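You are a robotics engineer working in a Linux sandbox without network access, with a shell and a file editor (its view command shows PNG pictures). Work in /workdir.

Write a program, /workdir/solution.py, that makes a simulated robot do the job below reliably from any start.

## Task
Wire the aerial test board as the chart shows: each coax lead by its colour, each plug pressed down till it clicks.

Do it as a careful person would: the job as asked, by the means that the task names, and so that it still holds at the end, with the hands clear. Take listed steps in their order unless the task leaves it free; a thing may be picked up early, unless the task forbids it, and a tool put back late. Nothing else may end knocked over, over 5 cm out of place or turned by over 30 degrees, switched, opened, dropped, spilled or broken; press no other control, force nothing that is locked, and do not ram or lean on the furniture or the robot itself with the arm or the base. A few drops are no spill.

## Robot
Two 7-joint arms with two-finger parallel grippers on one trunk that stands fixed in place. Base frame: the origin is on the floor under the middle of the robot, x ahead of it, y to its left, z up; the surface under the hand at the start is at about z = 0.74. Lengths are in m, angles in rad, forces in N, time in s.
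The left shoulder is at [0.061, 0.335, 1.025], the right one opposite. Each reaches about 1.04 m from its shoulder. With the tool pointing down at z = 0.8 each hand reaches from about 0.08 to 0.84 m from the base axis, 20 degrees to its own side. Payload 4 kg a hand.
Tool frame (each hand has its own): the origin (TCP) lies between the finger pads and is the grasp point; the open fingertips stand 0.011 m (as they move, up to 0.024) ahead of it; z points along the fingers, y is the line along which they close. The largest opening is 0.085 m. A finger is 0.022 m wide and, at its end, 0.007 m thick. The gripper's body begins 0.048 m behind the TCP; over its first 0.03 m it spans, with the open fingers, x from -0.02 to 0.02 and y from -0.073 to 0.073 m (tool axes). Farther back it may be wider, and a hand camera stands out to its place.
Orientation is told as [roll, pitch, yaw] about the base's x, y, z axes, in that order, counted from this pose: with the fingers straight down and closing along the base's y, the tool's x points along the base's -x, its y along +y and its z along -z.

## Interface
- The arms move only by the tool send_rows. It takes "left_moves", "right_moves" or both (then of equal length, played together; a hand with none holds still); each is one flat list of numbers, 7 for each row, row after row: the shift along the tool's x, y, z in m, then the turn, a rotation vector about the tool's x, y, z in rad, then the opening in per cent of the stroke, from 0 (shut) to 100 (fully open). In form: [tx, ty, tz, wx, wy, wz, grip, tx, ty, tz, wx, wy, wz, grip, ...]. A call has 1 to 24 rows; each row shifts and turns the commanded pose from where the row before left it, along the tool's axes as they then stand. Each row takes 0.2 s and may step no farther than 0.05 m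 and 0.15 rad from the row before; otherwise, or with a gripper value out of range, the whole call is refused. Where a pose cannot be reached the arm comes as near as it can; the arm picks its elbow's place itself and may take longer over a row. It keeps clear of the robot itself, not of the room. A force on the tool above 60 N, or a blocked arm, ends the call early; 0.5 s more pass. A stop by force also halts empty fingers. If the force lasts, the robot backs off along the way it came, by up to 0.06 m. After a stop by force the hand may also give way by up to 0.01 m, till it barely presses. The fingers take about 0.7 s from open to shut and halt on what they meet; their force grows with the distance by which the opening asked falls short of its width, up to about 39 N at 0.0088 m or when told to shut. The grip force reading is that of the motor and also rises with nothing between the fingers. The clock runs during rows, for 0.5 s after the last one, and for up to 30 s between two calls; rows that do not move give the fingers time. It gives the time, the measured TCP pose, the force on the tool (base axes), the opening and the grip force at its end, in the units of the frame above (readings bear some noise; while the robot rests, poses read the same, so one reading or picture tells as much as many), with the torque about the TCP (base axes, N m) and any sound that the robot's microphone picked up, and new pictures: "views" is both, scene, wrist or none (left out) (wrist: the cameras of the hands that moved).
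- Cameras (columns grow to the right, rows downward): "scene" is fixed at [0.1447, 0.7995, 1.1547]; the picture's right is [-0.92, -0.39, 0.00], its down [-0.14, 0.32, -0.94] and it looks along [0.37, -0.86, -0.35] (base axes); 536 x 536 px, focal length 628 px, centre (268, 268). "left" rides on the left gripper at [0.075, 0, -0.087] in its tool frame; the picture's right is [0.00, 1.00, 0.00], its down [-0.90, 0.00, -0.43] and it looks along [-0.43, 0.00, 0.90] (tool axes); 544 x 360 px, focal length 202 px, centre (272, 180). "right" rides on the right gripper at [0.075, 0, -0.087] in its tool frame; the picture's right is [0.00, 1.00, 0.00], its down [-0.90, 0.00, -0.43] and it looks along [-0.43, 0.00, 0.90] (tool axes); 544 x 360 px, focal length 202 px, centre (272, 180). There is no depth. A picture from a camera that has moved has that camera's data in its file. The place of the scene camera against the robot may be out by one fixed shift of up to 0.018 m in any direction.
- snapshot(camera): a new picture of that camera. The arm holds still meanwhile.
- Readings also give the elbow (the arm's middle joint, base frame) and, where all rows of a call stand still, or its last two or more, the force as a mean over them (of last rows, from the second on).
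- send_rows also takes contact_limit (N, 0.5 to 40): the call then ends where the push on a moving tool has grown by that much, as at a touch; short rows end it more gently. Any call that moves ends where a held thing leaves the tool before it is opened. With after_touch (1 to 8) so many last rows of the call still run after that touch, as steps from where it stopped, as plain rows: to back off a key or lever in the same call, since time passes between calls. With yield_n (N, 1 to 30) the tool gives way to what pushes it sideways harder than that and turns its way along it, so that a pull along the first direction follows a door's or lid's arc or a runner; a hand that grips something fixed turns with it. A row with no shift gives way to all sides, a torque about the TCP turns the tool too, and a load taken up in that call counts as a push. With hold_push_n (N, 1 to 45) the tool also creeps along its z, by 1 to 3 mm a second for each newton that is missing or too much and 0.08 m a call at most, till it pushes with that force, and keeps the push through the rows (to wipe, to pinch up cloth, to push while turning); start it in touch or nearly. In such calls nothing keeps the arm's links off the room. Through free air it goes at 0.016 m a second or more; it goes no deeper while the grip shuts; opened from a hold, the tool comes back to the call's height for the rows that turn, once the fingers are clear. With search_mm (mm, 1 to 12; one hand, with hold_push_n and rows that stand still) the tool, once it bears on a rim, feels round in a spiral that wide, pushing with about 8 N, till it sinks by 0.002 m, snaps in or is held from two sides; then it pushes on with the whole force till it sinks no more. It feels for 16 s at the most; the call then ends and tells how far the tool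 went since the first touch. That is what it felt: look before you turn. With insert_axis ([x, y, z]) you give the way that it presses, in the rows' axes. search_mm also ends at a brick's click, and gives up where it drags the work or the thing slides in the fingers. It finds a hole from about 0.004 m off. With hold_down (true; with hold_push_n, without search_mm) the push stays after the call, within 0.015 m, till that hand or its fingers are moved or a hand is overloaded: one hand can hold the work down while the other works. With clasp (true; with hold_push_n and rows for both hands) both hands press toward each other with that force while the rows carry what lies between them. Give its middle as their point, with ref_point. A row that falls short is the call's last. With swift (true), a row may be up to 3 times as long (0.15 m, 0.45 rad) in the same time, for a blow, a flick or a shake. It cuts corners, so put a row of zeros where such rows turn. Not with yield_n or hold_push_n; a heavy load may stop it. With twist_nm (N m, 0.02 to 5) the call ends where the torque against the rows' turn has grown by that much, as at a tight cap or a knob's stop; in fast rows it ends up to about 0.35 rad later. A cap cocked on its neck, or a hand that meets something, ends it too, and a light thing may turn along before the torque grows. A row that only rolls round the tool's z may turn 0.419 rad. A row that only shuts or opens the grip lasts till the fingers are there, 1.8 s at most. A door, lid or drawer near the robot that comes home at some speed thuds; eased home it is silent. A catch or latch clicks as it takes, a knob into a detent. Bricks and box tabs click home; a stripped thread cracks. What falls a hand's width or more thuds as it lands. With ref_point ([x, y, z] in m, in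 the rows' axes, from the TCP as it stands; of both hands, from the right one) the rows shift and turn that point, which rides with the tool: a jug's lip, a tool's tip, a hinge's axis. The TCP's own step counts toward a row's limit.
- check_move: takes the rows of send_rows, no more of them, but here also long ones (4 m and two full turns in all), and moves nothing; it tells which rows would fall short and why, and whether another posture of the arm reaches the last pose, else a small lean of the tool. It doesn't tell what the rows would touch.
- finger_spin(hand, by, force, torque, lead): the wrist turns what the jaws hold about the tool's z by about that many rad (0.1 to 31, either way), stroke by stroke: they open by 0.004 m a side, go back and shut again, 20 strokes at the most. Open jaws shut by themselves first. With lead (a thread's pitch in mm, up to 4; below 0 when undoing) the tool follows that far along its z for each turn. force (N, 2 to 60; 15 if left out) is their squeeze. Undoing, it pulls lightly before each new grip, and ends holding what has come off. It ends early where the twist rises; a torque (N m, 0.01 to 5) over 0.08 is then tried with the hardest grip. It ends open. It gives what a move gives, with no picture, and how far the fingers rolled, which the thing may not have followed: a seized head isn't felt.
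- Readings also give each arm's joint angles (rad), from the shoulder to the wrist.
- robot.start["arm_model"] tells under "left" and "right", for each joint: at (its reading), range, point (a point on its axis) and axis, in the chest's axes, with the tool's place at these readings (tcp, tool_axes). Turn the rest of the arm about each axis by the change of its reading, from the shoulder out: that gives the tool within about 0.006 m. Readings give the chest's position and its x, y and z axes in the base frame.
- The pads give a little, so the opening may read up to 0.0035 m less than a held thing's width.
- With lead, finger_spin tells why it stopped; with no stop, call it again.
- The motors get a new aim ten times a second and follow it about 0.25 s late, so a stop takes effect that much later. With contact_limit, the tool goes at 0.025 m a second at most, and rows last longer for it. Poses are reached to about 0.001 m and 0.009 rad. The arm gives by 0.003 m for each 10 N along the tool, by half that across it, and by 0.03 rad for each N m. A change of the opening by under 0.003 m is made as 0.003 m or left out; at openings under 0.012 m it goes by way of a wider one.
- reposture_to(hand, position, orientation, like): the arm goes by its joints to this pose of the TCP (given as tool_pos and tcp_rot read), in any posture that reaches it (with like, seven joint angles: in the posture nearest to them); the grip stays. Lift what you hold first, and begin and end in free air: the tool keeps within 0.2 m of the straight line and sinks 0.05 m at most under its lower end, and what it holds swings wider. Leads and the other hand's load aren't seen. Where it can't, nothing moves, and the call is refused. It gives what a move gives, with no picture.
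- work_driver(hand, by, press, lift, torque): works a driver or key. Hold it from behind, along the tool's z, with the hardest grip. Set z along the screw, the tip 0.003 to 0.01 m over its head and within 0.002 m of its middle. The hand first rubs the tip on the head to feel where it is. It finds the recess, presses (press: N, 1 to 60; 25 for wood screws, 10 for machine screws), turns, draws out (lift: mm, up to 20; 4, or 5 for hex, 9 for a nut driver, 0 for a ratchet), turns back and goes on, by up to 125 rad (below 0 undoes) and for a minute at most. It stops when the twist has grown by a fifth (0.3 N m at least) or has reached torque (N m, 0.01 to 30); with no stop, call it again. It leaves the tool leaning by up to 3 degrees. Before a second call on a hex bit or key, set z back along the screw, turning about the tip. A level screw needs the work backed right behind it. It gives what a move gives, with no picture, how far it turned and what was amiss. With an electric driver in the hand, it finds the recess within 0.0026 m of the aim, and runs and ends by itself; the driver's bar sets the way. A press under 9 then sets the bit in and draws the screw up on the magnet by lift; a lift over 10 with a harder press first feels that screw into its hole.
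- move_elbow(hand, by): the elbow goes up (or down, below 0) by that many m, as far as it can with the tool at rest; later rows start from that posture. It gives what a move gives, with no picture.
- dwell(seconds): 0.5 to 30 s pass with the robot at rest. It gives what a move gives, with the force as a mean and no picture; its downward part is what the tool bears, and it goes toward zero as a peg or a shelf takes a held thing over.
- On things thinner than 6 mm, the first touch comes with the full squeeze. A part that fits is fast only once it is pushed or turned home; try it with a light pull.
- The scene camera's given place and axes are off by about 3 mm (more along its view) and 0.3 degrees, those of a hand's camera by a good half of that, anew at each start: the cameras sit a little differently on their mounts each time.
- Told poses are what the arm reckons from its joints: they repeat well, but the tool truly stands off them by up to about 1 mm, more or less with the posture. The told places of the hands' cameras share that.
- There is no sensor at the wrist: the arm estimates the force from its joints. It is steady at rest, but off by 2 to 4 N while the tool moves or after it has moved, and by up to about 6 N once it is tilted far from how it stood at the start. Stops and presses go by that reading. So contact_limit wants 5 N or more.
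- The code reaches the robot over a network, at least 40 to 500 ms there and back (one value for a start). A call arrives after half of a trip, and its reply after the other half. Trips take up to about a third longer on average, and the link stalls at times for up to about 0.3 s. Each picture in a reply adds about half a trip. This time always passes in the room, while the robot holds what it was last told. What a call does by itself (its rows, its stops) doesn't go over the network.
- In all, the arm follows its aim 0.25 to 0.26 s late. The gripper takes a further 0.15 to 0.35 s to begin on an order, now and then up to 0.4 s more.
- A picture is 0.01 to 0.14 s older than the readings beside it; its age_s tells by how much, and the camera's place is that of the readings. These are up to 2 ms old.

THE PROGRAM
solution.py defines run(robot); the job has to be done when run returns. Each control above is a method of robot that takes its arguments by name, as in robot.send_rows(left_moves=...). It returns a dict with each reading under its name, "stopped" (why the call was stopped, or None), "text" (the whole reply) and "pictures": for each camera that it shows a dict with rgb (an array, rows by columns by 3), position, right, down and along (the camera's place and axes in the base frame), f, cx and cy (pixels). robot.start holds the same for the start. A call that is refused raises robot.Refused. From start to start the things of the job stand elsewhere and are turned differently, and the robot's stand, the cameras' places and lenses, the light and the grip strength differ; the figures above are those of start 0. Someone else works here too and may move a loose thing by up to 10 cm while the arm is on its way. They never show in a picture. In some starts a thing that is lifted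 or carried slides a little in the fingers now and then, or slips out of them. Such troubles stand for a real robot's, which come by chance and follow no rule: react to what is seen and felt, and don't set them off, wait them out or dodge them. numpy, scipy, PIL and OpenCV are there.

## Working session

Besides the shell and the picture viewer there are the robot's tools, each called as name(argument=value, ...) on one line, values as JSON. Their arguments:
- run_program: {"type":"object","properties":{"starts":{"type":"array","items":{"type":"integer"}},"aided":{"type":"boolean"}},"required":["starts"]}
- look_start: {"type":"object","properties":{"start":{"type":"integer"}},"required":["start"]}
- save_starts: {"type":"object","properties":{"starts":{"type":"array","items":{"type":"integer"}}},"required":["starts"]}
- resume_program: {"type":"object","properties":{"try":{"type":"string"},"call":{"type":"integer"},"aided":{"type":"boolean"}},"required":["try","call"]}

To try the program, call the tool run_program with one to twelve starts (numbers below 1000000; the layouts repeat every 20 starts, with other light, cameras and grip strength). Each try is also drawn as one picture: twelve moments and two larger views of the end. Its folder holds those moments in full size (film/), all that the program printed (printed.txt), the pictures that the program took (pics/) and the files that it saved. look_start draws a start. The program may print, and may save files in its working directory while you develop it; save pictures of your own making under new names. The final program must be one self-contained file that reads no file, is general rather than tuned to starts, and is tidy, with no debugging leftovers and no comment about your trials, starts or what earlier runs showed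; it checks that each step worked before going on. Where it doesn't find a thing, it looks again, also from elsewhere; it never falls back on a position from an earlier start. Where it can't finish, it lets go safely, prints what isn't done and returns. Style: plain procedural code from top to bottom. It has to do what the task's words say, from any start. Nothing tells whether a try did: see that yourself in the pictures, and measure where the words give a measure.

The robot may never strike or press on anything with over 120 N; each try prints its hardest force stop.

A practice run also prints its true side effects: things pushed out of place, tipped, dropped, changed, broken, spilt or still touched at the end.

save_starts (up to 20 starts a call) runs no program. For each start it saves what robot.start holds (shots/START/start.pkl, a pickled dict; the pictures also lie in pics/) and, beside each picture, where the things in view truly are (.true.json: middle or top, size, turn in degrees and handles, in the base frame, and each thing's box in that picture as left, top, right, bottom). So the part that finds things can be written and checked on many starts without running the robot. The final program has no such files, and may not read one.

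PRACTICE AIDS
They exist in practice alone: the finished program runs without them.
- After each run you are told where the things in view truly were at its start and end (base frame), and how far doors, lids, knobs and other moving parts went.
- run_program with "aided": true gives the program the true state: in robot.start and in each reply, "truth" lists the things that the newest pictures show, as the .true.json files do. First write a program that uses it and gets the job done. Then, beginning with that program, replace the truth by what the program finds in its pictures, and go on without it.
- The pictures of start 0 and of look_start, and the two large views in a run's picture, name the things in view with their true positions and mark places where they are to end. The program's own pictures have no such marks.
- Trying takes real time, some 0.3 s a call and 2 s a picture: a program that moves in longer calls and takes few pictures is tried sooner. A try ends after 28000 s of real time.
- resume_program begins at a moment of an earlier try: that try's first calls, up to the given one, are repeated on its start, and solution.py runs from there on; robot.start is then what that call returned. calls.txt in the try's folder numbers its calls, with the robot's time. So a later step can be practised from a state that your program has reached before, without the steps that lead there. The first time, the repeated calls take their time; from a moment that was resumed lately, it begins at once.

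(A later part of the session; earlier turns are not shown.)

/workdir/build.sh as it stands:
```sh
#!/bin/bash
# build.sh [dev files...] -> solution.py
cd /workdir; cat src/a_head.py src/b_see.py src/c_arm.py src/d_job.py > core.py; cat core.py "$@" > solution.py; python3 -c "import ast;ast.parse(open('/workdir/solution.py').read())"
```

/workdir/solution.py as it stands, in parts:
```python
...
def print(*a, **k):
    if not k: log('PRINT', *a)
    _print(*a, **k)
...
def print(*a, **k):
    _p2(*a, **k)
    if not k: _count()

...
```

```bash
cd /workdir && cp src_064/*.py src/ && cat src/b_see.py
```

```text
# ---------------------------------------------------------------- pictures

def ramp(value, low, high):
    """0 at low, 1 at high, and level beyond both."""
    return np.clip((value - low) / (high - low), 0, 1)


def develop(picture, cast):
    """A hand's picture, white-balanced on the greys near a colour cast, as hue, saturation and brightness."""
    rgb = picture["rgb"].astype(np.float32) / 255
    height, width = rgb.shape[:2]
    clear = np.ones((height, width), np.uint8)
    outline = np.array(FINGER_OUTLINE, np.int32)
    cv2.fillPoly(clear, [outline], 0)
    cv2.fillPoly(clear, [outline * [-1, 1] + [width, 0]], 0)
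    lit = rgb[(rgb.max(2) > 0.2) & (rgb.max(2) < 0.9) & (clear > 0)]
    tints, cast = lit / lit.mean(1, keepdims=True), np.float32(cast)
    for reach in (0.13, 0.08, 0.06):
        grey = np.linalg.norm(tints - cast, axis=1) < reach
        if grey.sum() > 2000:
            cast = np.median(tints[grey], 0)
    rgb = np.where(rgb > 0.98, (rgb / cast).max(2, keepdims=True), rgb / cast)
    hue, saturation, brightness = cv2.split(cv2.cvtColor(cv2.GaussianBlur(rgb, (0, 0), 0.5), cv2.COLOR_RGB2HSV))
    hue -= (hue < 75) * 14.5 * (brightness - 0.65)  # the camera makes bright warm colours yellower
    axes = np.stack([picture["right"], picture["down"], picture["along"]], 1)
    return SimpleNamespace(hue=hue, saturation=saturation, brightness=brightness, grey=rgb.mean(2),
                           clear=clear.astype(np.float32), eye=np.array(picture["position"]), axes=axes,
                           f=picture["f"], centre=np.array([picture["cx"], picture["cy"]]) - 0.5)


def remounted(view, mount):
    """The view with its camera shifted and turned by the six numbers of a mounting error."""
    place = {"eye": view.eye + view.axes @ mount[:3], "axes": view.axes @ Rotation.from_rotvec(mount[3:]).as_matrix()}
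    return SimpleNamespace(**{**vars(view), **place})


def project(view, points):
    local = (points - view.eye) @ view.axes
    return view.centre + view.f * local[..., :2] / np.maximum(local[..., 2:], 1e-3)


def rays(view, pixels):
    flat = (pixels - view.centre) / view.f
    return unit(np.concatenate([flat, np.ones_like(flat[..., :1])], -1) @ view.axes.T)


def off_rays(view, ways, point):
    """How far a point lies from each of the rays."""
    return np.linalg.norm(np.cross(ways, point - view.eye), axis=1)


def at_height(view, pixels, height):
    """Where the pixels' rays come down to a height."""
    way = rays(view, pixels)
    return view.eye + way * (height - view.eye[2]) / np.minimum(way[..., 2:], -1e-3)


def sample(image, view, points):
    """The image's values where the points appear in it, and zero outside."""
    column, row = np.moveaxis(np.rint(np.clip(project(view, points), -1, 1e4)).astype(int), -1, 0)
    return np.pad(image, 1)[np.minimum(row, image.shape[0]) + 1, np.minimum(column, image.shape[1]) + 1]


def colour_cast(picture):
    """The tint in which a camera shows the grey bench, from a picture that looks down on it."""
    view = develop(picture, TABLE_TINT)
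    points = np.mgrid[-0.12:0.3:0.005, -0.55:0.55:0.005, TABLE:1].reshape(3, -1).T + WORK_MIDDLE
    rgb = np.stack([sample(layer * view.clear, view, points) for layer in np.moveaxis(picture["rgb"], -1, 0)], -1)
    lit = rgb[(rgb.max(1) > 50) & (rgb.max(1) < 230)]
    return np.median(lit / lit.mean(1, keepdims=True), 0) if len(lit) > 500 else TABLE_TINT


def lead_mask(view, colour):
    """How surely each pixel has a lead's colour, from 0 to 1.  A glare inside that colour counts as it."""
    low, high = HUES[colour]
    hue = (view.hue - (low + high) / 2 + 180) % 360 - 180
    strength = view.saturation * (1 + ramp(view.brightness, 0.85, 0.95))
    mask = ramp((high - low) / 2 - np.abs(hue), -1.5, 1.5) * ramp(strength, 0.15, 0.4)
    mask *= ramp(view.brightness, 0.05, 0.1)
    bridged = cv2.morphologyEx(mask, cv2.MORPH_CLOSE, np.ones((13, 13), np.uint8))
    return np.where((view.brightness > 0.97) & (view.saturation < 0.2), bridged, mask)


def surface_masks(view):
    """The pixels that may belong to each of the surfaces that the board and the chart are known by."""
    warm = (view.hue > 15) & (view.hue < 46)
    return {"orange": warm & (view.saturation > 0.6),
            "wood": warm & (view.saturation > 0.22) & (view.saturation < 0.7),
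            "azure": (view.hue > 190) & (view.hue < 220) & (view.saturation > 0.3),
            "plain": view.saturation < 0.25}


def patch_points(patch, step):
    """A grid over a patch given as (colour, from, to, from, to, ...)."""
    first, second = (np.linspace(low, high, 2 + int((high - low) / step)) for low, high in (patch[1:3], patch[3:5]))
    return [grid.ravel() for grid in np.meshgrid(first, second)]


def match_stand(views, pattern, middle, reach):
    """The stand (x, y, yaw) within reach of the middle at which a pattern of (colour, points)
    agrees best with the views, and that agreement, 1 at the most."""
    masks = [surface_masks(view) for view in views]
    weights = [1 if colour in ("orange", "azure") else 0.4 for colour, _ in pattern]
    best, steps = np.array(middle, float), np.array([0.012, 0.012, 0.09])
    for counts in (np.array(reach) // steps, (6, 6, 6), (6, 6, 6)):
        xs, ys, yaws = (at + step * np.arange(-count, count + 1) for at, step, count in zip(best, steps, counts))
        shifts = np.stack([grid.ravel() for grid in np.meshgrid(xs, ys, [0.0])], -1)
        scores = np.zeros((len(yaws), len(shifts)))
        for row, yaw in zip(scores, yaws):
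            for (colour, points), weight in zip(pattern, weights):
                where = to_base((0, 0, yaw), points) + shifts[:, None]
                seen = sum(sample(view.clear, view, where).mean(1) for view in views)
                agree = sum(sample(view.clear * mask[colour], view, where).mean(1) for view, mask in zip(views, masks))
                agree += 0.4 * (0.5 - seen).clip(0)  # what is out of view speaks neither for nor against
                row += np.log(agree / np.maximum(seen, 0.5) + 0.05) * weight
        row, column = np.unravel_index(scores.argmax(), scores.shape)
        best, steps = np.array([*shifts[column, :2], yaws[row]]), steps / 3
    return best, np.exp(scores.max() / sum(weights)) - 0.05


def match_board(views):
    pattern = []
    for patch in BOARD_PATCHES:
        u, v = patch_points(patch, 0.025)
        pattern.append((patch[0], np.stack([u, v, np.full_like(u, patch[5])], -1)))
    return match_stand(views, pattern, WORK_MIDDLE, WORK_REACH)


def match_chart(views, middle, reach):
    pattern = [(patch[0], on_sheet(*patch_points(patch, 0.02))) for patch in CHART_PATCHES]
    return match_stand(views, pattern, middle, reach)


def socket_pixel(view, top):
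    """Where the dark disc in a bright ring that tops a socket appears, near the given point; or None."""
    step, half, slack = 0.00025, 26, 32
    line = np.arange(-half - slack, half + slack + 1) * step
    grid = top + np.stack(np.meshgrid(line, line, [0.0]), -1)[:, :, 0]
    if sample(view.clear, view, grid[slack:-slack, slack:-slack]).min() == 0:
        return None
    pixels = project(view, grid).astype(np.float32)
    radius = np.hypot(*np.meshgrid(line[slack:-slack], line[slack:-slack])).astype(np.float32)
    patch = cv2.remap(view.grey, pixels[..., 0], pixels[..., 1], cv2.INTER_CUBIC)
    fit = np.nan_to_num(cv2.matchTemplate(patch, ramp(radius, 0.0042, 0.0052), cv2.TM_CCOEFF_NORMED,
                                          mask=np.float32(radius < 0.0062)), posinf=0)
    row, column = np.unravel_index(fit.argmax(), fit.shape)
    return pixels[row + half, column + half] if fit.max() > 0.8 else None


def fit_board(board, views):
    """Refine the board's stand and both cameras' mounting errors on the sockets in (hand, view) pairs.

    Returns the stand, the errors and how many sightings of each hand agree with them."""
    guess = np.r_[board, np.zeros(12)]
    for _ in range(2):
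        sightings = []
        for hand, view in views:
            first = 3 + 6 * HANDS.index(hand)
            for place in SOCKETS.values():
                pixel = socket_pixel(remounted(view, guess[first:first + 6]), to_base(guess[:3], place))
                if pixel is not None:
                    sightings.append((first, view, place, pixel))

        def misses(x):
            gaps = [project(remounted(view, x[first:first + 6]), to_base(x[:3], place)) - pixel
                    for first, view, place, pixel in sightings]
            return np.concatenate(gaps + [0.4 * x[3:] / np.tile([0.002] * 3 + [0.003] * 3, 2)])

        guess = least_squares(misses, guess, loss="cauchy", f_scale=0.7, x_scale=0.001).x
    close = np.hypot(*misses(guess)[:-12].reshape(-1, 2).T) < 1.2
    counts = [sum(ok and seen[0] == first for ok, seen in zip(close, sightings)) for first in (3, 9)]
    return guess[:3], dict(zip(HANDS, guess[3:].reshape(2, 6))), dict(zip(HANDS, counts))


def read_wiring(view, chart):
    """The two sockets that the chart marks in each colour, or None where it is not plain to read."""
    names, colours = list(SOCKETS), list(HUES) * 2
    u, v, _ = np.array(list(SOCKETS.values())).T
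    dots = np.stack([0.094 + 0.83 * u, 1.08 * v], -1)
    disc = 0.003 * np.array([(0, 0)] + [heading(eighth * np.pi / 4)[:2] for eighth in range(8)])
    masks = [lead_mask(view, colour) * view.clear for colour in colours]
    best, wiring = 0.6, None
    slips = np.linspace(-0.008, 0.008, 9)
    for slip in np.stack(np.meshgrid(slips, slips, [0, -0.03, 0.03]), -1).reshape(-1, 3):
        points = to_base(chart + slip, on_sheet(*np.moveaxis(dots[:, None] + disc, -1, 0)))
        shares = np.array([sample(mask, view, points).mean(1) for mask in masks])
        rows, columns = linear_sum_assignment(-shares)
        if shares[rows, columns].min() > best:
            best = shares[rows, columns].min()
            wiring = {colour: sorted(names[columns[row]] for row in rows if colours[row] == colour) for colour in HUES}
    return wiring


def plug_cover(middle, axis, eye, ways, blur, swell):
    """How far the coloured part of a plug, blurred and swollen by so much, covers each ray from the eye: 0 to 1."""
    offset = middle - eye
    cos = ways @ axis
    sin = np.sqrt(np.maximum(1 - cos ** 2, 1e-4))
    beside = np.abs(np.cross(ways, axis) @ offset) / sin
    back = PLUG_MIDDLE - ((ways @ offset) * cos - offset @ axis) / sin ** 2
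    start, end, radius = np.array(PLUG_PARTS).T[..., None]
    bulge = np.abs(cos) * np.sqrt(np.maximum(radius ** 2 - beside ** 2, 0))
    outside = np.maximum(beside - radius, np.maximum(start - back, back - end) * sin - bulge)
    outside = np.maximum(outside[1:].min(0), np.where(cos < 0, -outside[0], -1))
    return 0.5 - 0.5 * np.tanh((outside - swell) / blur)


def plug_axis(yaw, dip):
    return np.cos(dip) * heading(yaw) - np.sin(dip) * UP


def resting_height(dip):
    """The height of a plug's middle when it touches the table."""
    return TABLE + max((PLUG_MIDDLE - end) * np.sin(dip) + radius * abs(np.cos(dip))
                       for *ends, radius in PLUG_PARTS[:2] for end in ends)


def plug_window(view, mask, middle):
    """The rays near a plug's middle that the fingers leave clear, the mask's values there and a pixel's size."""
    size = np.linalg.norm(middle - view.eye) / view.f
    span = np.arange(-int(0.045 / size), int(0.045 / size) + 1)
    pixels = np.stack(np.meshgrid(span, span), -1).reshape(-1, 2) + np.rint(project(view, middle)).astype(int)
    pixels = pixels[np.all((pixels >= 0) & (pixels < mask.shape[::-1]), 1)]
    ways = rays(view, pixels)
    keep = (off_rays(view, ways, middle) < 0.03) & (view.clear[pixels[:, 1], pixels[:, 0]] > 0)
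    return ways[keep], mask[pixels[keep, 1], pixels[keep, 0]], size


def overlap(cover, near, mask):
    """The share that a plug's cover and the mask near it have in common."""
    return (cover * mask).sum() / (np.maximum(cover, mask * np.minimum(1, 2 * near)).sum() + 1e-6)


def plug_shift(view, colour, middle, axis):
    """How far toward its tip a plug stands from where it is expected, and its score there.

    The shoulder makes half of the score, since it catches the light when the barrel is in the shade."""
    ways, mask, size = plug_window(view, lead_mask(view, colour), middle)
    across, best = unit(np.cross(axis, middle - view.eye)), middle

    def score(place):
        cover, near = (plug_cover(place, axis, view.eye, ways, blur, 0.2 * size) for blur in (0.55 * size, 0.004))
        layers, shoulder = np.array([cover, near, mask]), off_rays(view, ways, place - SHOULDER * axis) < 0.0085
        return (overlap(*layers) + overlap(*layers[:, shoulder])) / 2

    for shifts, asides in ((np.linspace(-0.014, 0.014, 15), np.linspace(-0.004, 0.004, 5)),
                           (np.linspace(-0.002, 0.002, 9), np.linspace(-0.001, 0.001, 3))):
        best = max([best + shift * axis + aside * across for shift, aside in product(shifts, asides)], key=score)
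    return (best - middle) @ axis, score(best)


def fit_plug(views, masks, middle, starts):
    """Fit a plug to the masks near a point, trying each (yaw, dip) in starts.  Returns it, or None.

    The plug has a middle, an axis that points to its tip, and a score: its overlap with the masks."""
    windows = [(view.eye, *plug_window(view, mask, middle)) for view, mask in zip(views, masks)]
    if min(len(window[1]) for window in windows) < 50:
        return None

    def covers(x, blur):
        return [plug_cover(x[:3], plug_axis(*x[3:5]), eye, ways, max(blur, 0.55 * size), swell * size)
                for (eye, ways, _, size), swell in zip(windows, x[5:])]

    def misses(x, blur):
        sunk = max(0, resting_height(x[4]) - x[2])
        return np.concatenate([cover - window[2] for cover, window in zip(covers(x, blur), windows)]
                              + [[sunk * 10000], (x[5:] - 0.2) * (30 if blur else 3)])

    scale = [0.001] * 3 + [0.05] * 2 + [0.5] * len(views)
    rough = [least_squares(misses, np.r_[middle, start, [0.2] * len(views)], args=(0.002,), x_scale=scale, max_nfev=12)
             for start in starts]
    fine = [least_squares(misses, fit.x, args=(0,), x_scale=scale, max_nfev=15)
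            for fit in sorted(rough, key=lambda fit: fit.cost)[:2]]
    x = min(fine, key=lambda fit: (np.abs(fit.x[5:]).max() > MOST_SWELL, fit.cost)).x
    score = min(map(overlap, covers(x, 0), covers(x, 0.004), [window[2] for window in windows]))
    ends = x[:3] + np.outer([0.026, 0, -0.026], plug_axis(*x[3:5]))
    if min(sample(view.clear, view, ends).min() for view in views) == 0 or np.abs(x[5:]).max() > MOST_SWELL:
        return None
    if x[2] < TABLE + PLUG_RADIUS + 0.0015 and abs(x[4]) < 0.12:
        x[2], x[4] = TABLE + PLUG_RADIUS, 0
    return SimpleNamespace(middle=x[:3], axis=plug_axis(*x[3:5]), score=score, socket=None)


def over_board(job, view, pixels):
    """Which of the pixels show the board or lie in front of it."""
    over = np.zeros(len(pixels), bool)
    for u0, u1, v0, v1, top in BOXES.values():
        for height in (0, top / 2, top):
            u, v, _ = from_base(job.board, at_height(view, pixels, TABLE + height)).T
            over |= (u > u0 - 0.003) & (u < u1 + 0.003) & (v > v0 - 0.003) & (v < v1 + 0.003)
    return over


def bench_mask(job, view, colour):
    """The lead's mask without the chart, the pale colours of board and floor, and what lies beyond the bench."""
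    mask = lead_mask(view, colour) * view.clear
    pixels = np.stack([columns, rows], -1)
    u, v, _ = from_base(job.board, at_height(view, pixels, TABLE + 0.02)).T
    away = (u < FRONT_EDGE - 0.08) | (u > BACK_WALL) | (v < RIGHT_WALL) | (v > LEFT_EDGE)
    if colour in ("yellow", "blue"):
        away |= (over_board(job, view, pixels) | (u < FRONT_EDGE + 0.02)) & (view.saturation[rows, columns] < 0.45)
    for height in TABLE + np.array([0.03, 0.07, 0.11, 0.16, 0.22]):
        x, y, z = from_base(job.chart, at_height(view, pixels, height)).T
        away |= (x > z * np.tan(CHART_LEAN)) & (np.abs(y) < CHART_HALF_WIDTH - 0.015) & (view.eye[2] > height)
    mask[rows[away], columns[away]] = 0
    return mask


def thickness(mask):
    """Each pixel's distance from the edge of the mask, with glints filled in."""
    solid = cv2.morphologyEx(np.uint8(mask > 0.5), cv2.MORPH_CLOSE, np.ones((2, 2), np.uint8))
    return cv2.distanceTransform(solid, cv2.DIST_L2, 5)


def find_plugs(job, views, colour):
    """The loose plugs of a colour that both views show, the clearest first."""
    masks = [bench_mask(job, view, colour) for view in views]
    depths = [thickness(mask) for mask in masks]
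    rows, columns = np.nonzero(depths[0] >= 2)
    pixels = np.stack([columns, rows], -1)
    points = np.vstack([at_height(views[0], pixels, TABLE + height) for height in np.arange(PLUG_RADIUS, 0.1, 0.004)])
    radii = np.array([sample(depth, view, points) * ((points - view.eye) @ view.axes[:, 2]) / view.f
                      for view, depth in zip(views, depths)])
    likely = (radii.min(0) > 0.005) & (radii.max(0) < 0.0115)
    standing = [seated_middle(job, name) for name in job.seated & set(job.wiring[colour])]
    for middle in standing:
        likely &= np.linalg.norm(points - middle, axis=1) > 0.02
    points, merit = points[likely], (radii.min(0) - 0.03 * points[:, 2])[likely]
    plugs = []
    for _ in range(8):
        if len(points) == 0:
            break
        near = np.linalg.norm(points - points[merit.argmax()], axis=1) < 0.016
        level = near & (np.abs(points[:, 2] - points[merit.argmax(), 2]) < 0.001)
        middle = points[level].mean(0)
        yaw = bearing(np.linalg.svd(points[level] - middle, full_matrices=False)[2][0])
        starts = [(yaw + quarter * np.pi / 2, 0) for quarter in range(4)] + [(yaw, 0.8), (yaw + np.pi, 0.8)]
        plug = fit_plug(views, masks, middle, starts)
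        if (plug and plug.score > 0.6 and all(np.linalg.norm(plug.middle - other.middle) > 0.012 for other in plugs)
                and all(np.linalg.norm(plug.middle - other) > 0.035 for other in standing)):
            plugs.append(plug)
            near |= off_rays(views[0], unit(points - views[0].eye), plug.middle) < 0.012
        points, merit = points[~near], merit[~near]
    plugs.sort(key=lambda plug: -plug.score)
    return [plug for plug in plugs[:2 - len(standing)] if plug.score > plugs[0].score - 0.1]


def table_clutter(job, view, colour):
    """Points of a lead that lie on the table, as rows of x, y and the lead's thickness there."""
    depth = thickness(bench_mask(job, view, colour))
    rows, columns = np.nonzero(depth)
    pixels = np.stack([columns, rows], -1)
    points = at_height(view, pixels, TABLE + 0.005)
    widest = cv2.dilate(depth, np.ones((9, 9), np.uint8))[rows, columns]
    points[:, 2] = 2 * widest * ((points - view.eye) @ view.axes[:, 2]) / view.f
    return points[~over_board(job, view, pixels)]
```

```bash
cd /workdir && cat src/c_arm.py
```

```text
# ---------------------------------------------------------------- the arms and the room around them

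def other_hand(hand):
    return "left" if hand == "right" else "right"


def arm_model(start, hand):
    """An arm as three links that stand in line when all its joints read zero."""
    model = start["arm_model"][hand]
    points = np.vstack([model["point"], model["tcp"]]) + start["chest position"]
    axes = unit(np.vstack([model["axis"], model["tool_axes"]]))
    for joint in reversed(range(7)):
        undo = turned(axes[joint], -model["at"][joint])
        points[joint + 1:] = points[joint] + (points[joint + 1:] - points[joint]) @ undo.T
        axes[joint + 1:] = axes[joint + 1:] @ undo.T
    upper, fore, last = np.diff(points[1::2, 2])
    return SimpleNamespace(shoulder=np.r_[points[0, :2], points[1, 2]], upper=upper, fore=fore, last=last,
                           signs=np.rint(axes[:7, 1] + axes[:7, 2]), limits=np.array(model["range"]),
                           tool=Rotation.from_matrix(axes[7:].T).as_matrix())


def arm_places(arm, postures):
    """Elbows, wrists, tool positions and tool axes for an array of postures."""
    angles = postures * arm.signs
    upper = Rotation.from_euler("ZYZ", angles[:, :3]).as_matrix()
    fore = upper @ turned(LEFT, angles[:, 3])
    axes = fore @ Rotation.from_euler("ZYZ", angles[:, 4:]).as_matrix() @ arm.tool
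    elbows = arm.shoulder + arm.upper * upper[..., 2]
    wrists = elbows + arm.fore * fore[..., 2]
    return elbows, wrists, wrists + arm.last * axes[..., 2], axes


def ball_joint_angles(turns):
    """Both sets of angles about z, y and z that make up each of the rotation matrices."""
    angles = np.stack([np.arctan2(turns[:, 1, 2], turns[:, 0, 2]), np.arccos(np.clip(turns[:, 2, 2], -1, 1)),
                       np.arctan2(turns[:, 2, 1], -turns[:, 2, 0])], 1)
    return angles, angles * [1, -1, 1] + [np.pi, 0, np.pi]


def arm_postures(arm, pose):
    """Postures that give a pose, whatever the joint limits, with the elbow at steps round its circle."""
    span = pose[0] - arm.last * pose[1][:, 2] - arm.shoulder
    cos = (span @ span - arm.upper ** 2 - arm.fore ** 2) / (2 * arm.upper * arm.fore)
    bend = np.arccos(np.clip(cos, -1, 1))
    lead = np.arctan2(arm.fore * np.sin(bend), arm.upper + arm.fore * np.cos(bend))
    along = unit(span)
    outward = turned(along, np.linspace(-1.9, 1.9, 39)) @ unit(UP - along * along[2])
    x, z = np.sin(lead) * along - np.cos(lead) * outward, np.cos(lead) * along + np.sin(lead) * outward
    upper = np.stack([x, np.cross(z, x), z], -1)
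    wrist = (upper @ turned(LEFT, bend)).transpose(0, 2, 1) @ pose[1] @ arm.tool.T
    return wrap(arm.signs * np.vstack([np.c_[first, np.full(len(first), bend), last]
                                       for first in ball_joint_angles(upper) for last in ball_joint_angles(wrist)]))


def finger_balls(gap):
    """The pads at an opening, as balls in the tool frame."""
    return np.array([(end * x, side * (gap / 2 + radius), z, radius) for end in (1, -1) for side in (1, -1)
                     for x, z, radius in ((0.0075, 0.0203, 0.0035), (0.006, 0.011, 0.005), (0.004, -0.002, 0.0075))])


def carried(balls, positions, axes):
    """Balls of the tool frame in the base frame, for one pose or an array of them."""
    centres = positions[..., None, :] + balls[:, :3] @ np.swapaxes(axes, -1, -2)
    return np.concatenate([centres, np.broadcast_to(balls[:, 3:], centres[..., :1].shape)], -1)


def hand_balls(stances, gap=None):
    """The hand at each of the stances, with its pads if their gap is given."""
    balls = HAND_BALLS if gap is None else np.vstack([HAND_BALLS, finger_balls(gap)])
    return np.array([carried(balls, *pose_of(stance)) for stance in stances])


def link_balls(arm, postures):
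    """The upper arm and the forearm, for an array of postures."""
    elbows, wrists = arm_places(arm, postures)[:2]
    centres = np.concatenate([np.linspace(elbows, arm.shoulder, 5, axis=1)[:, :2],
                              np.linspace(elbows, wrists, 5, axis=1)[:, 1:4]], 1)
    return np.concatenate([centres, np.full(centres[..., :1].shape, 0.06)], -1)


def arm_balls(arm, postures):
    """The whole arm with its open hand, for an array of postures."""
    hand = np.vstack([HAND_BALLS, finger_balls(STROKE), [(0, side * 0.055, -0.03, 0.02) for side in (1, -1)]])
    return np.concatenate([link_balls(arm, postures), carried(hand, *arm_places(arm, postures)[2:])], 1)


def ball_gaps(balls, others):
    """For each ball, the distance to the nearest of the others."""
    gaps = (cdist(balls[..., :3].reshape(-1, 3), others[:, :3]) - others[:, 3]).min(1, initial=1.0)
    return gaps.reshape(balls.shape[:-1]) - balls[..., 3]


def clearance(job, hand, balls):
    """For each set of balls, the least distance from anything solid; the other arm is at its rest."""
    u, v, z = np.moveaxis(from_base(job.board, balls[..., :3]), -1, 0)
    gaps = [z, BACK_WALL - u, v - RIGHT_WALL, np.maximum(LEFT_EDGE - v, z - 0.3)]
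    for u0, u1, v0, v1, top in BOXES.values():
        gaps.append(np.sqrt((u - u.clip(u0, u1)) ** 2 + (v - v.clip(v0, v1)) ** 2 + (z - top).clip(0) ** 2))
    x, y, _ = np.moveaxis(from_base(job.chart, balls[..., :3]), -1, 0)
    gaps.append(np.max([z * np.sin(CHART_LEAN) - x * np.cos(CHART_LEAN), np.abs(y) - CHART_HALF_WIDTH,
                        z - CHART_LENGTH * np.cos(CHART_LEAN)], 0))
    standing = [(*(socket_top(job, name) + height * UP), PLUG_RADIUS)
                for name in job.seated for height in (0.006, 0.02, 0.034)]
    others = np.vstack([TRUNK_BALLS, job.idle[other_hand(hand)]] + standing)
    return np.minimum(np.min(gaps, 0) - balls[..., 3], ball_gaps(balls, others)).min(-1)


def arch(first, last, height, spread):
    """Balls along the arch that a cord stands in between two points, wider where its place is less sure."""
    angle = np.linspace(0, np.pi, 15)[:, None]
    centres = first + (last - first) * (1 - np.cos(angle)) / 2 + height * np.sin(angle) * UP
    return np.c_[centres, 0.003 + spread * np.sin(angle)]


def wired_ends(job):
    """For each lead with both plugs in, the two points at which the cord leaves them."""
    return [[socket_top(job, name) + 0.04 * UP for name in ends]
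            for ends in job.wiring.values() if job.seated.issuperset(ends)]


def cord_clearance(job, balls, loose=False):
    """For each set of balls, the least distance from the cords of wired leads and, if asked, of half-wired ones."""
    arches = [np.zeros((0, 4))] + [arch(*ends, 0.105, 0.017) for ends in wired_ends(job)]
    for colour, ends in job.wiring.items():
        if loose and len(job.seated.intersection(ends)) == 1 and job.hints[colour]:
            anchor = socket_top(job, *job.seated.intersection(ends))
            arches.append(arch(anchor + 0.04 * UP, job.hints[colour][0] + 0.03 * UP, 0.11, 0.03))
    return ball_gaps(balls, np.vstack(arches)).min(-1)


def crossing_cost(job, track):
    """What it costs to take a plug along a track that passes through the arch of a wired lead."""
    chords = np.vstack([np.zeros((0, 3))] + [np.linspace(*ends, 15) for ends in wired_ends(job)])
    return 6 * ramp(distance_to(track, chords), 0.035, 0.01)


def free_postures(job, hand, stance):
    """The postures for a stance that keep off the joint limits and the room, and what each costs."""
    arm = job.arms[hand]
    postures = arm_postures(arm, pose_of(stance))
    slack = np.minimum(postures - arm.limits[:, 0], arm.limits[:, 1] - postures).min(1)
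    postures, slack = postures[slack > 0.1], slack[slack > 0.1]
    if len(postures) == 0:
        return postures, slack
    gaps = clearance(job, hand, link_balls(arm, postures))
    straight = ramp(np.abs(postures[:, [1, 5]]), 0.35, 0).sum(1)
    costs = ramp(slack, 0.45, 0.1) ** 2 + ramp(gaps, 0.12, 0.03) ** 2 + straight ** 2
    return postures[gaps > 0.03], costs[gaps > 0.03]


def route_postures(job, hand, stances, unbroken):
    """The cheapest run of postures through the stances, with no leap in it; or None.

    If unbroken, the arm is at the first stance already; else it has yet to travel there."""
    layers, parents = [joints(job, hand)[None]], []
    totals = np.zeros(1)
    for stance in stances:
        postures, costs = free_postures(job, hand, stance)
        if len(postures) == 0:
            return None
        leaps = cdist(postures, layers[-1], "chebyshev")
        if parents or unbroken:
            sums = totals + cdist(postures, layers[-1], "sqeuclidean") * 4 + np.where(leaps > 0.6, np.inf, 0)
        else:
            sums = totals + 2 * leaps ** 2
        totals = sums.min(1) + 0.3 * costs
        if np.isinf(totals.min()):
            return None
        layers.append(postures)
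        parents.append(sums.argmin(1))
    index, run = totals.argmin(), []
    for postures, parent in zip(layers[::-1], parents[::-1]):
        run.append(postures[index])
        index = parent[index]
    return np.array(run[::-1])


# ---------------------------------------------------------------- moving

def joints(job, hand):
    return np.array(job.reply[hand + "_joint angles"])


def measured_pose(job, hand):
    return np.array(job.reply[hand + "_tool_pos"]), tool_axes(*job.reply[hand + "_tcp_rot"])


def listen(job, reply):
    """Count the clicks of plugs that go home and the pops of plugs that come out."""
    sounds = " ".join(line for line in reply["text"].splitlines() if line.startswith("heard"))
    job.clicks += sounds.count("snap")
    job.pops += sounds.count("pop")


def take_note(job, hand, reply, aim):
    """Keep a call's reply and the pose that the hand is now commanded to.  Returns whether it got to its aim."""
    job.reply = reply
    listen(job, reply)
    arrived = aim is not None and not reply["stopped"] and np.linalg.norm(measured_pose(job, hand)[0] - aim[0]) < 0.012
    job.aims[hand] = aim if arrived else measured_pose(job, hand)
    return arrived


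def send(job, hand, rows, gap, aim, **options):
    """Send rows of shifts and turns, with the fingers asked to a gap.  Returns whether the hand got to its aim."""
    moves = [float(value) for row in rows for value in (*row, np.clip(100 * gap / STROKE, 0, 100))]
    try:
        reply = job.robot.send_rows(**{hand + "_moves": moves}, **options)
    except job.robot.Refused as refusal:
        raise RuntimeError(f"a move of the {hand} hand was refused: {refusal}") from refusal
    return take_note(job, hand, reply, aim)


def move(job, hand, stance, gap, still=0, step=0.025, **options):
    """Go a short, straight way, then stand for some rows.  Returns whether the hand got there."""
    (position, axes), aim = job.aims[hand], pose_of(stance)
    shift, spin = aim[0] - position, turn_between(axes, aim[1])
    count = 1 + int(max(np.linalg.norm(shift) / step, np.linalg.norm(spin) / 0.12))
    rows = []
    for _ in range(count):
        rows.append(np.r_[axes.T @ shift, spin] / count)
        axes = axes @ Rotation.from_rotvec(spin / count).as_matrix()
    rows += [np.zeros(6)] * still
    for first in range(0, len(rows), 24):
        arrived = send(job, hand, rows[first:first + 24], gap, aim, **options)
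        if job.reply["stopped"]:
            break
    return arrived


def set_fingers(job, hand, gap, rows=3):
    """Ask the fingers to a gap and give them some rows of time.  Returns the gap that they reach."""
    send(job, hand, np.zeros((rows, 6)), gap, job.aims[hand])
    return job.reply[hand + "_finger_gap"]


def swing(job, hand, pose, posture):
    """Go to a pose by the joints.  Returns whether the robot found a way there."""
    try:
        reply = job.robot.reposture_to(hand=hand, position=pose[0].tolist(),
                                       orientation=tool_angles(pose[1]).tolist(), like=posture.tolist())
    except job.robot.Refused:
        return False
    take_note(job, hand, reply, pose)
    if reply["stopped"]:
        raise RuntimeError(f"the {hand} arm was stopped: {reply['stopped']}")
    return True


def joint_line(start, end, step):
    return np.linspace(start, end, 2 + int(np.abs(end - start).max() / step))


def way_flaws(job, hand, way):
    """How much nearer than it should an empty hand comes to solid things, and to cords, on a way by the joints."""
    arm = job.arms[hand]
    line = np.vstack([joint_line(first, last, 0.05) for first, last in zip(way, way[1:])])
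    balls, (elbows, _, positions, _) = arm_balls(arm, line), arm_places(arm, line)
    own = np.linalg.norm(np.linspace(arm.shoulder, elbows, 5) - positions, axis=2).min(0) - 0.15
    own = np.minimum(own, CEILING - positions[:, 2])
    from_ends = cdist(positions, positions[[0, -1]])
    return [max(0, (np.minimum(0.035, (gaps[[0, -1]] - 0.005 + 0.1 * from_ends).min(1)) - gaps).max())
            for gaps in (np.minimum(clearance(job, hand, balls), own), cord_clearance(job, balls, True))]


def free_way(job, hand, posture, attempt):
    """Postures that lead an empty hand to the given one, round what is in the way.  Each attempt takes another way."""
    arm, start, dice = job.arms[hand], joints(job, hand), np.random.default_rng(attempt)
    ways = [np.array([start, posture])] * (attempt < 2)
    for spread in np.linspace(0.1 + 0.1 * attempt, 0.9, 500):
        way = np.linspace(start, posture, dice.integers(3, 5))
        way[1:-1] += dice.normal(0, spread, 7) + dice.normal(0, spread / 2, way[1:-1].shape)
        way[1:-1] = way[1:-1].clip(arm.limits[:, 0] + 0.15, arm.limits[:, 1] - 0.15)
        ways.append(way)
    best, least = None, np.inf
    for way in sorted(ways, key=lambda way: np.abs(np.diff(way, axis=0)).max(1).sum() + 0.3 * len(way)):
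        solid, cords = way_flaws(job, hand, way)
        if solid < 0.01 and 3 * solid + cords < least:
            best, least = way, 3 * solid + cords
        if least == 0:
            break
    return best


def travel(job, hand, stance, posture):
    """Take an empty hand to a stance.  If the robot refuses a swing, try shorter ones and other ways."""
    for attempt in range(5):
        way = free_way(job, hand, posture, attempt)
        if way is not None:
            step = 0.5 if attempt else 1.1
            stops = np.vstack([joint_line(first, last, step)[1:] for first, last in zip(way, way[1:])])
            poses = list(zip(*arm_places(job.arms[hand], stops)[2:]))[:-1] + [pose_of(stance)]
            if all(swing(job, hand, pose, stop) for pose, stop in zip(poses, stops)):
                return
    raise RuntimeError(f"the {hand} arm has no free way")


def go_to(job, hand, stance):
    """Take an empty hand to a stance, in a good posture near the present one."""
    postures, costs = free_postures(job, hand, stance)
    if len(postures) == 0:
        raise RuntimeError(f"the {hand} arm does not reach")
    leaps = np.abs(postures - joints(job, hand))
    travel(job, hand, stance, postures[(leaps.max(1) + 0.2 * leaps.sum(1) + 1.5 * costs).argmin()])


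def follow(job, hand, corners):
    """Carry the hand from the first corner, where it is, along the others, in as few swings as keep near them.

    Where there is no swing, the hand goes on in rows."""
    arm, stances = job.arms[hand], route(corners)
    postures = route_postures(job, hand, stances, True)
    marks = np.array([(0, 0, 0.02, 0), (0.08, 0, -0.1, 0), (0, 0.07, -0.07, 0)])
    track = np.array([carried(marks, *pose_of(stance)).ravel() for stance in route(corners, 0.006)])

    def keeps_near(posture):
        places = arm_places(arm, joint_line(joints(job, hand), posture, 0.05))[2:]
        strays = cdist(carried(marks, *places).reshape(len(places[0]), -1), track).min(1)
        return strays.max() < 0.035 and np.abs(posture - joints(job, hand)).max() < 1.2

    while len(stances) > 1:
        far = 1
        while far < len(stances) - 1 and postures is not None and keeps_near(postures[far + 1]):
            far += 1
        if postures is not None and swing(job, hand, pose_of(stances[far]), postures[far]):
            stances, postures = stances[far:], postures[far:]
        elif far > 1 and swing(job, hand, pose_of(stances[1]), postures[1]):
            stances, postures = stances[1:], postures[1:]
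        elif move(job, hand, stances[1], 0):
            stances = stances[1:]
            postures = route_postures(job, hand, stances, True)
        else:
            raise RuntimeError(f"the {hand} arm cannot follow the way")


def rest(job, hand):
    """Bring a hand up to its own side, out of the other's way."""
    if np.linalg.norm(measured_pose(job, hand)[0] - REST[hand][:3]) > 0.01:
        go_to(job, hand, REST[hand])
    job.idle[hand] = arm_balls(job.arms[hand], joints(job, hand)[None])[0]


def snapshot(job, hand):
    reply = job.robot.snapshot(camera=hand)
    listen(job, reply)
    return remounted(develop(reply["pictures"][hand], job.casts[hand]), job.mounts[hand])


def look(job, hand, eye, pitch=0.0, yaw=0.0):
    """A view from this place of the camera, or from above it where the hand has no room there."""
    rest(job, other_hand(hand))
    for rise in (0, 0.03, 0.06, 0.1, 0.15):
        stance = np.r_[eye + rise * UP - tool_axes(0, pitch, yaw) @ CAMERA, pitch, yaw]
        balls = hand_balls([stance], STROKE)[0]
        if clearance(job, hand, balls) > 0.03 and cord_clearance(job, balls, True) > 0.03:
            break
    else:
        raise RuntimeError(f"the {hand} hand has no room to look")
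    go_to(job, hand, stance)
    return snapshot(job, hand)
```

```bash
cd /workdir && ./build.sh && cp solution.py solution_068.py && awk 'length>120' solution.py | wc -l && (python3 -m pyflakes solution.py 2>&1 | head) ; python3 - <<'E'
import ast,re
s=open('/workdir/solution.py').read()
t=ast.parse(s)
names=[n.name for n in t.body if isinstance(n,ast.FunctionDef)]
for n in t.body:
    if isinstance(n,ast.Assign):
        for x in ast.walk(n.targets[0]):
            if isinstance(x,ast.Name): names.append(x.id)
print([n for n in names if len(re.findall(r'\b'+n+r'\b',s))<2])
print(re.findall(r'truth|open\(|pickle|import .*',s))
E
```

```text
0
python3.13: No module named pyflakes
[]
['import product', 'import SimpleNamespace', 'import cv2', 'import numpy as np', 'import least_squares, linear_sum_assignment', 'import cdist', 'import Rotation']
```

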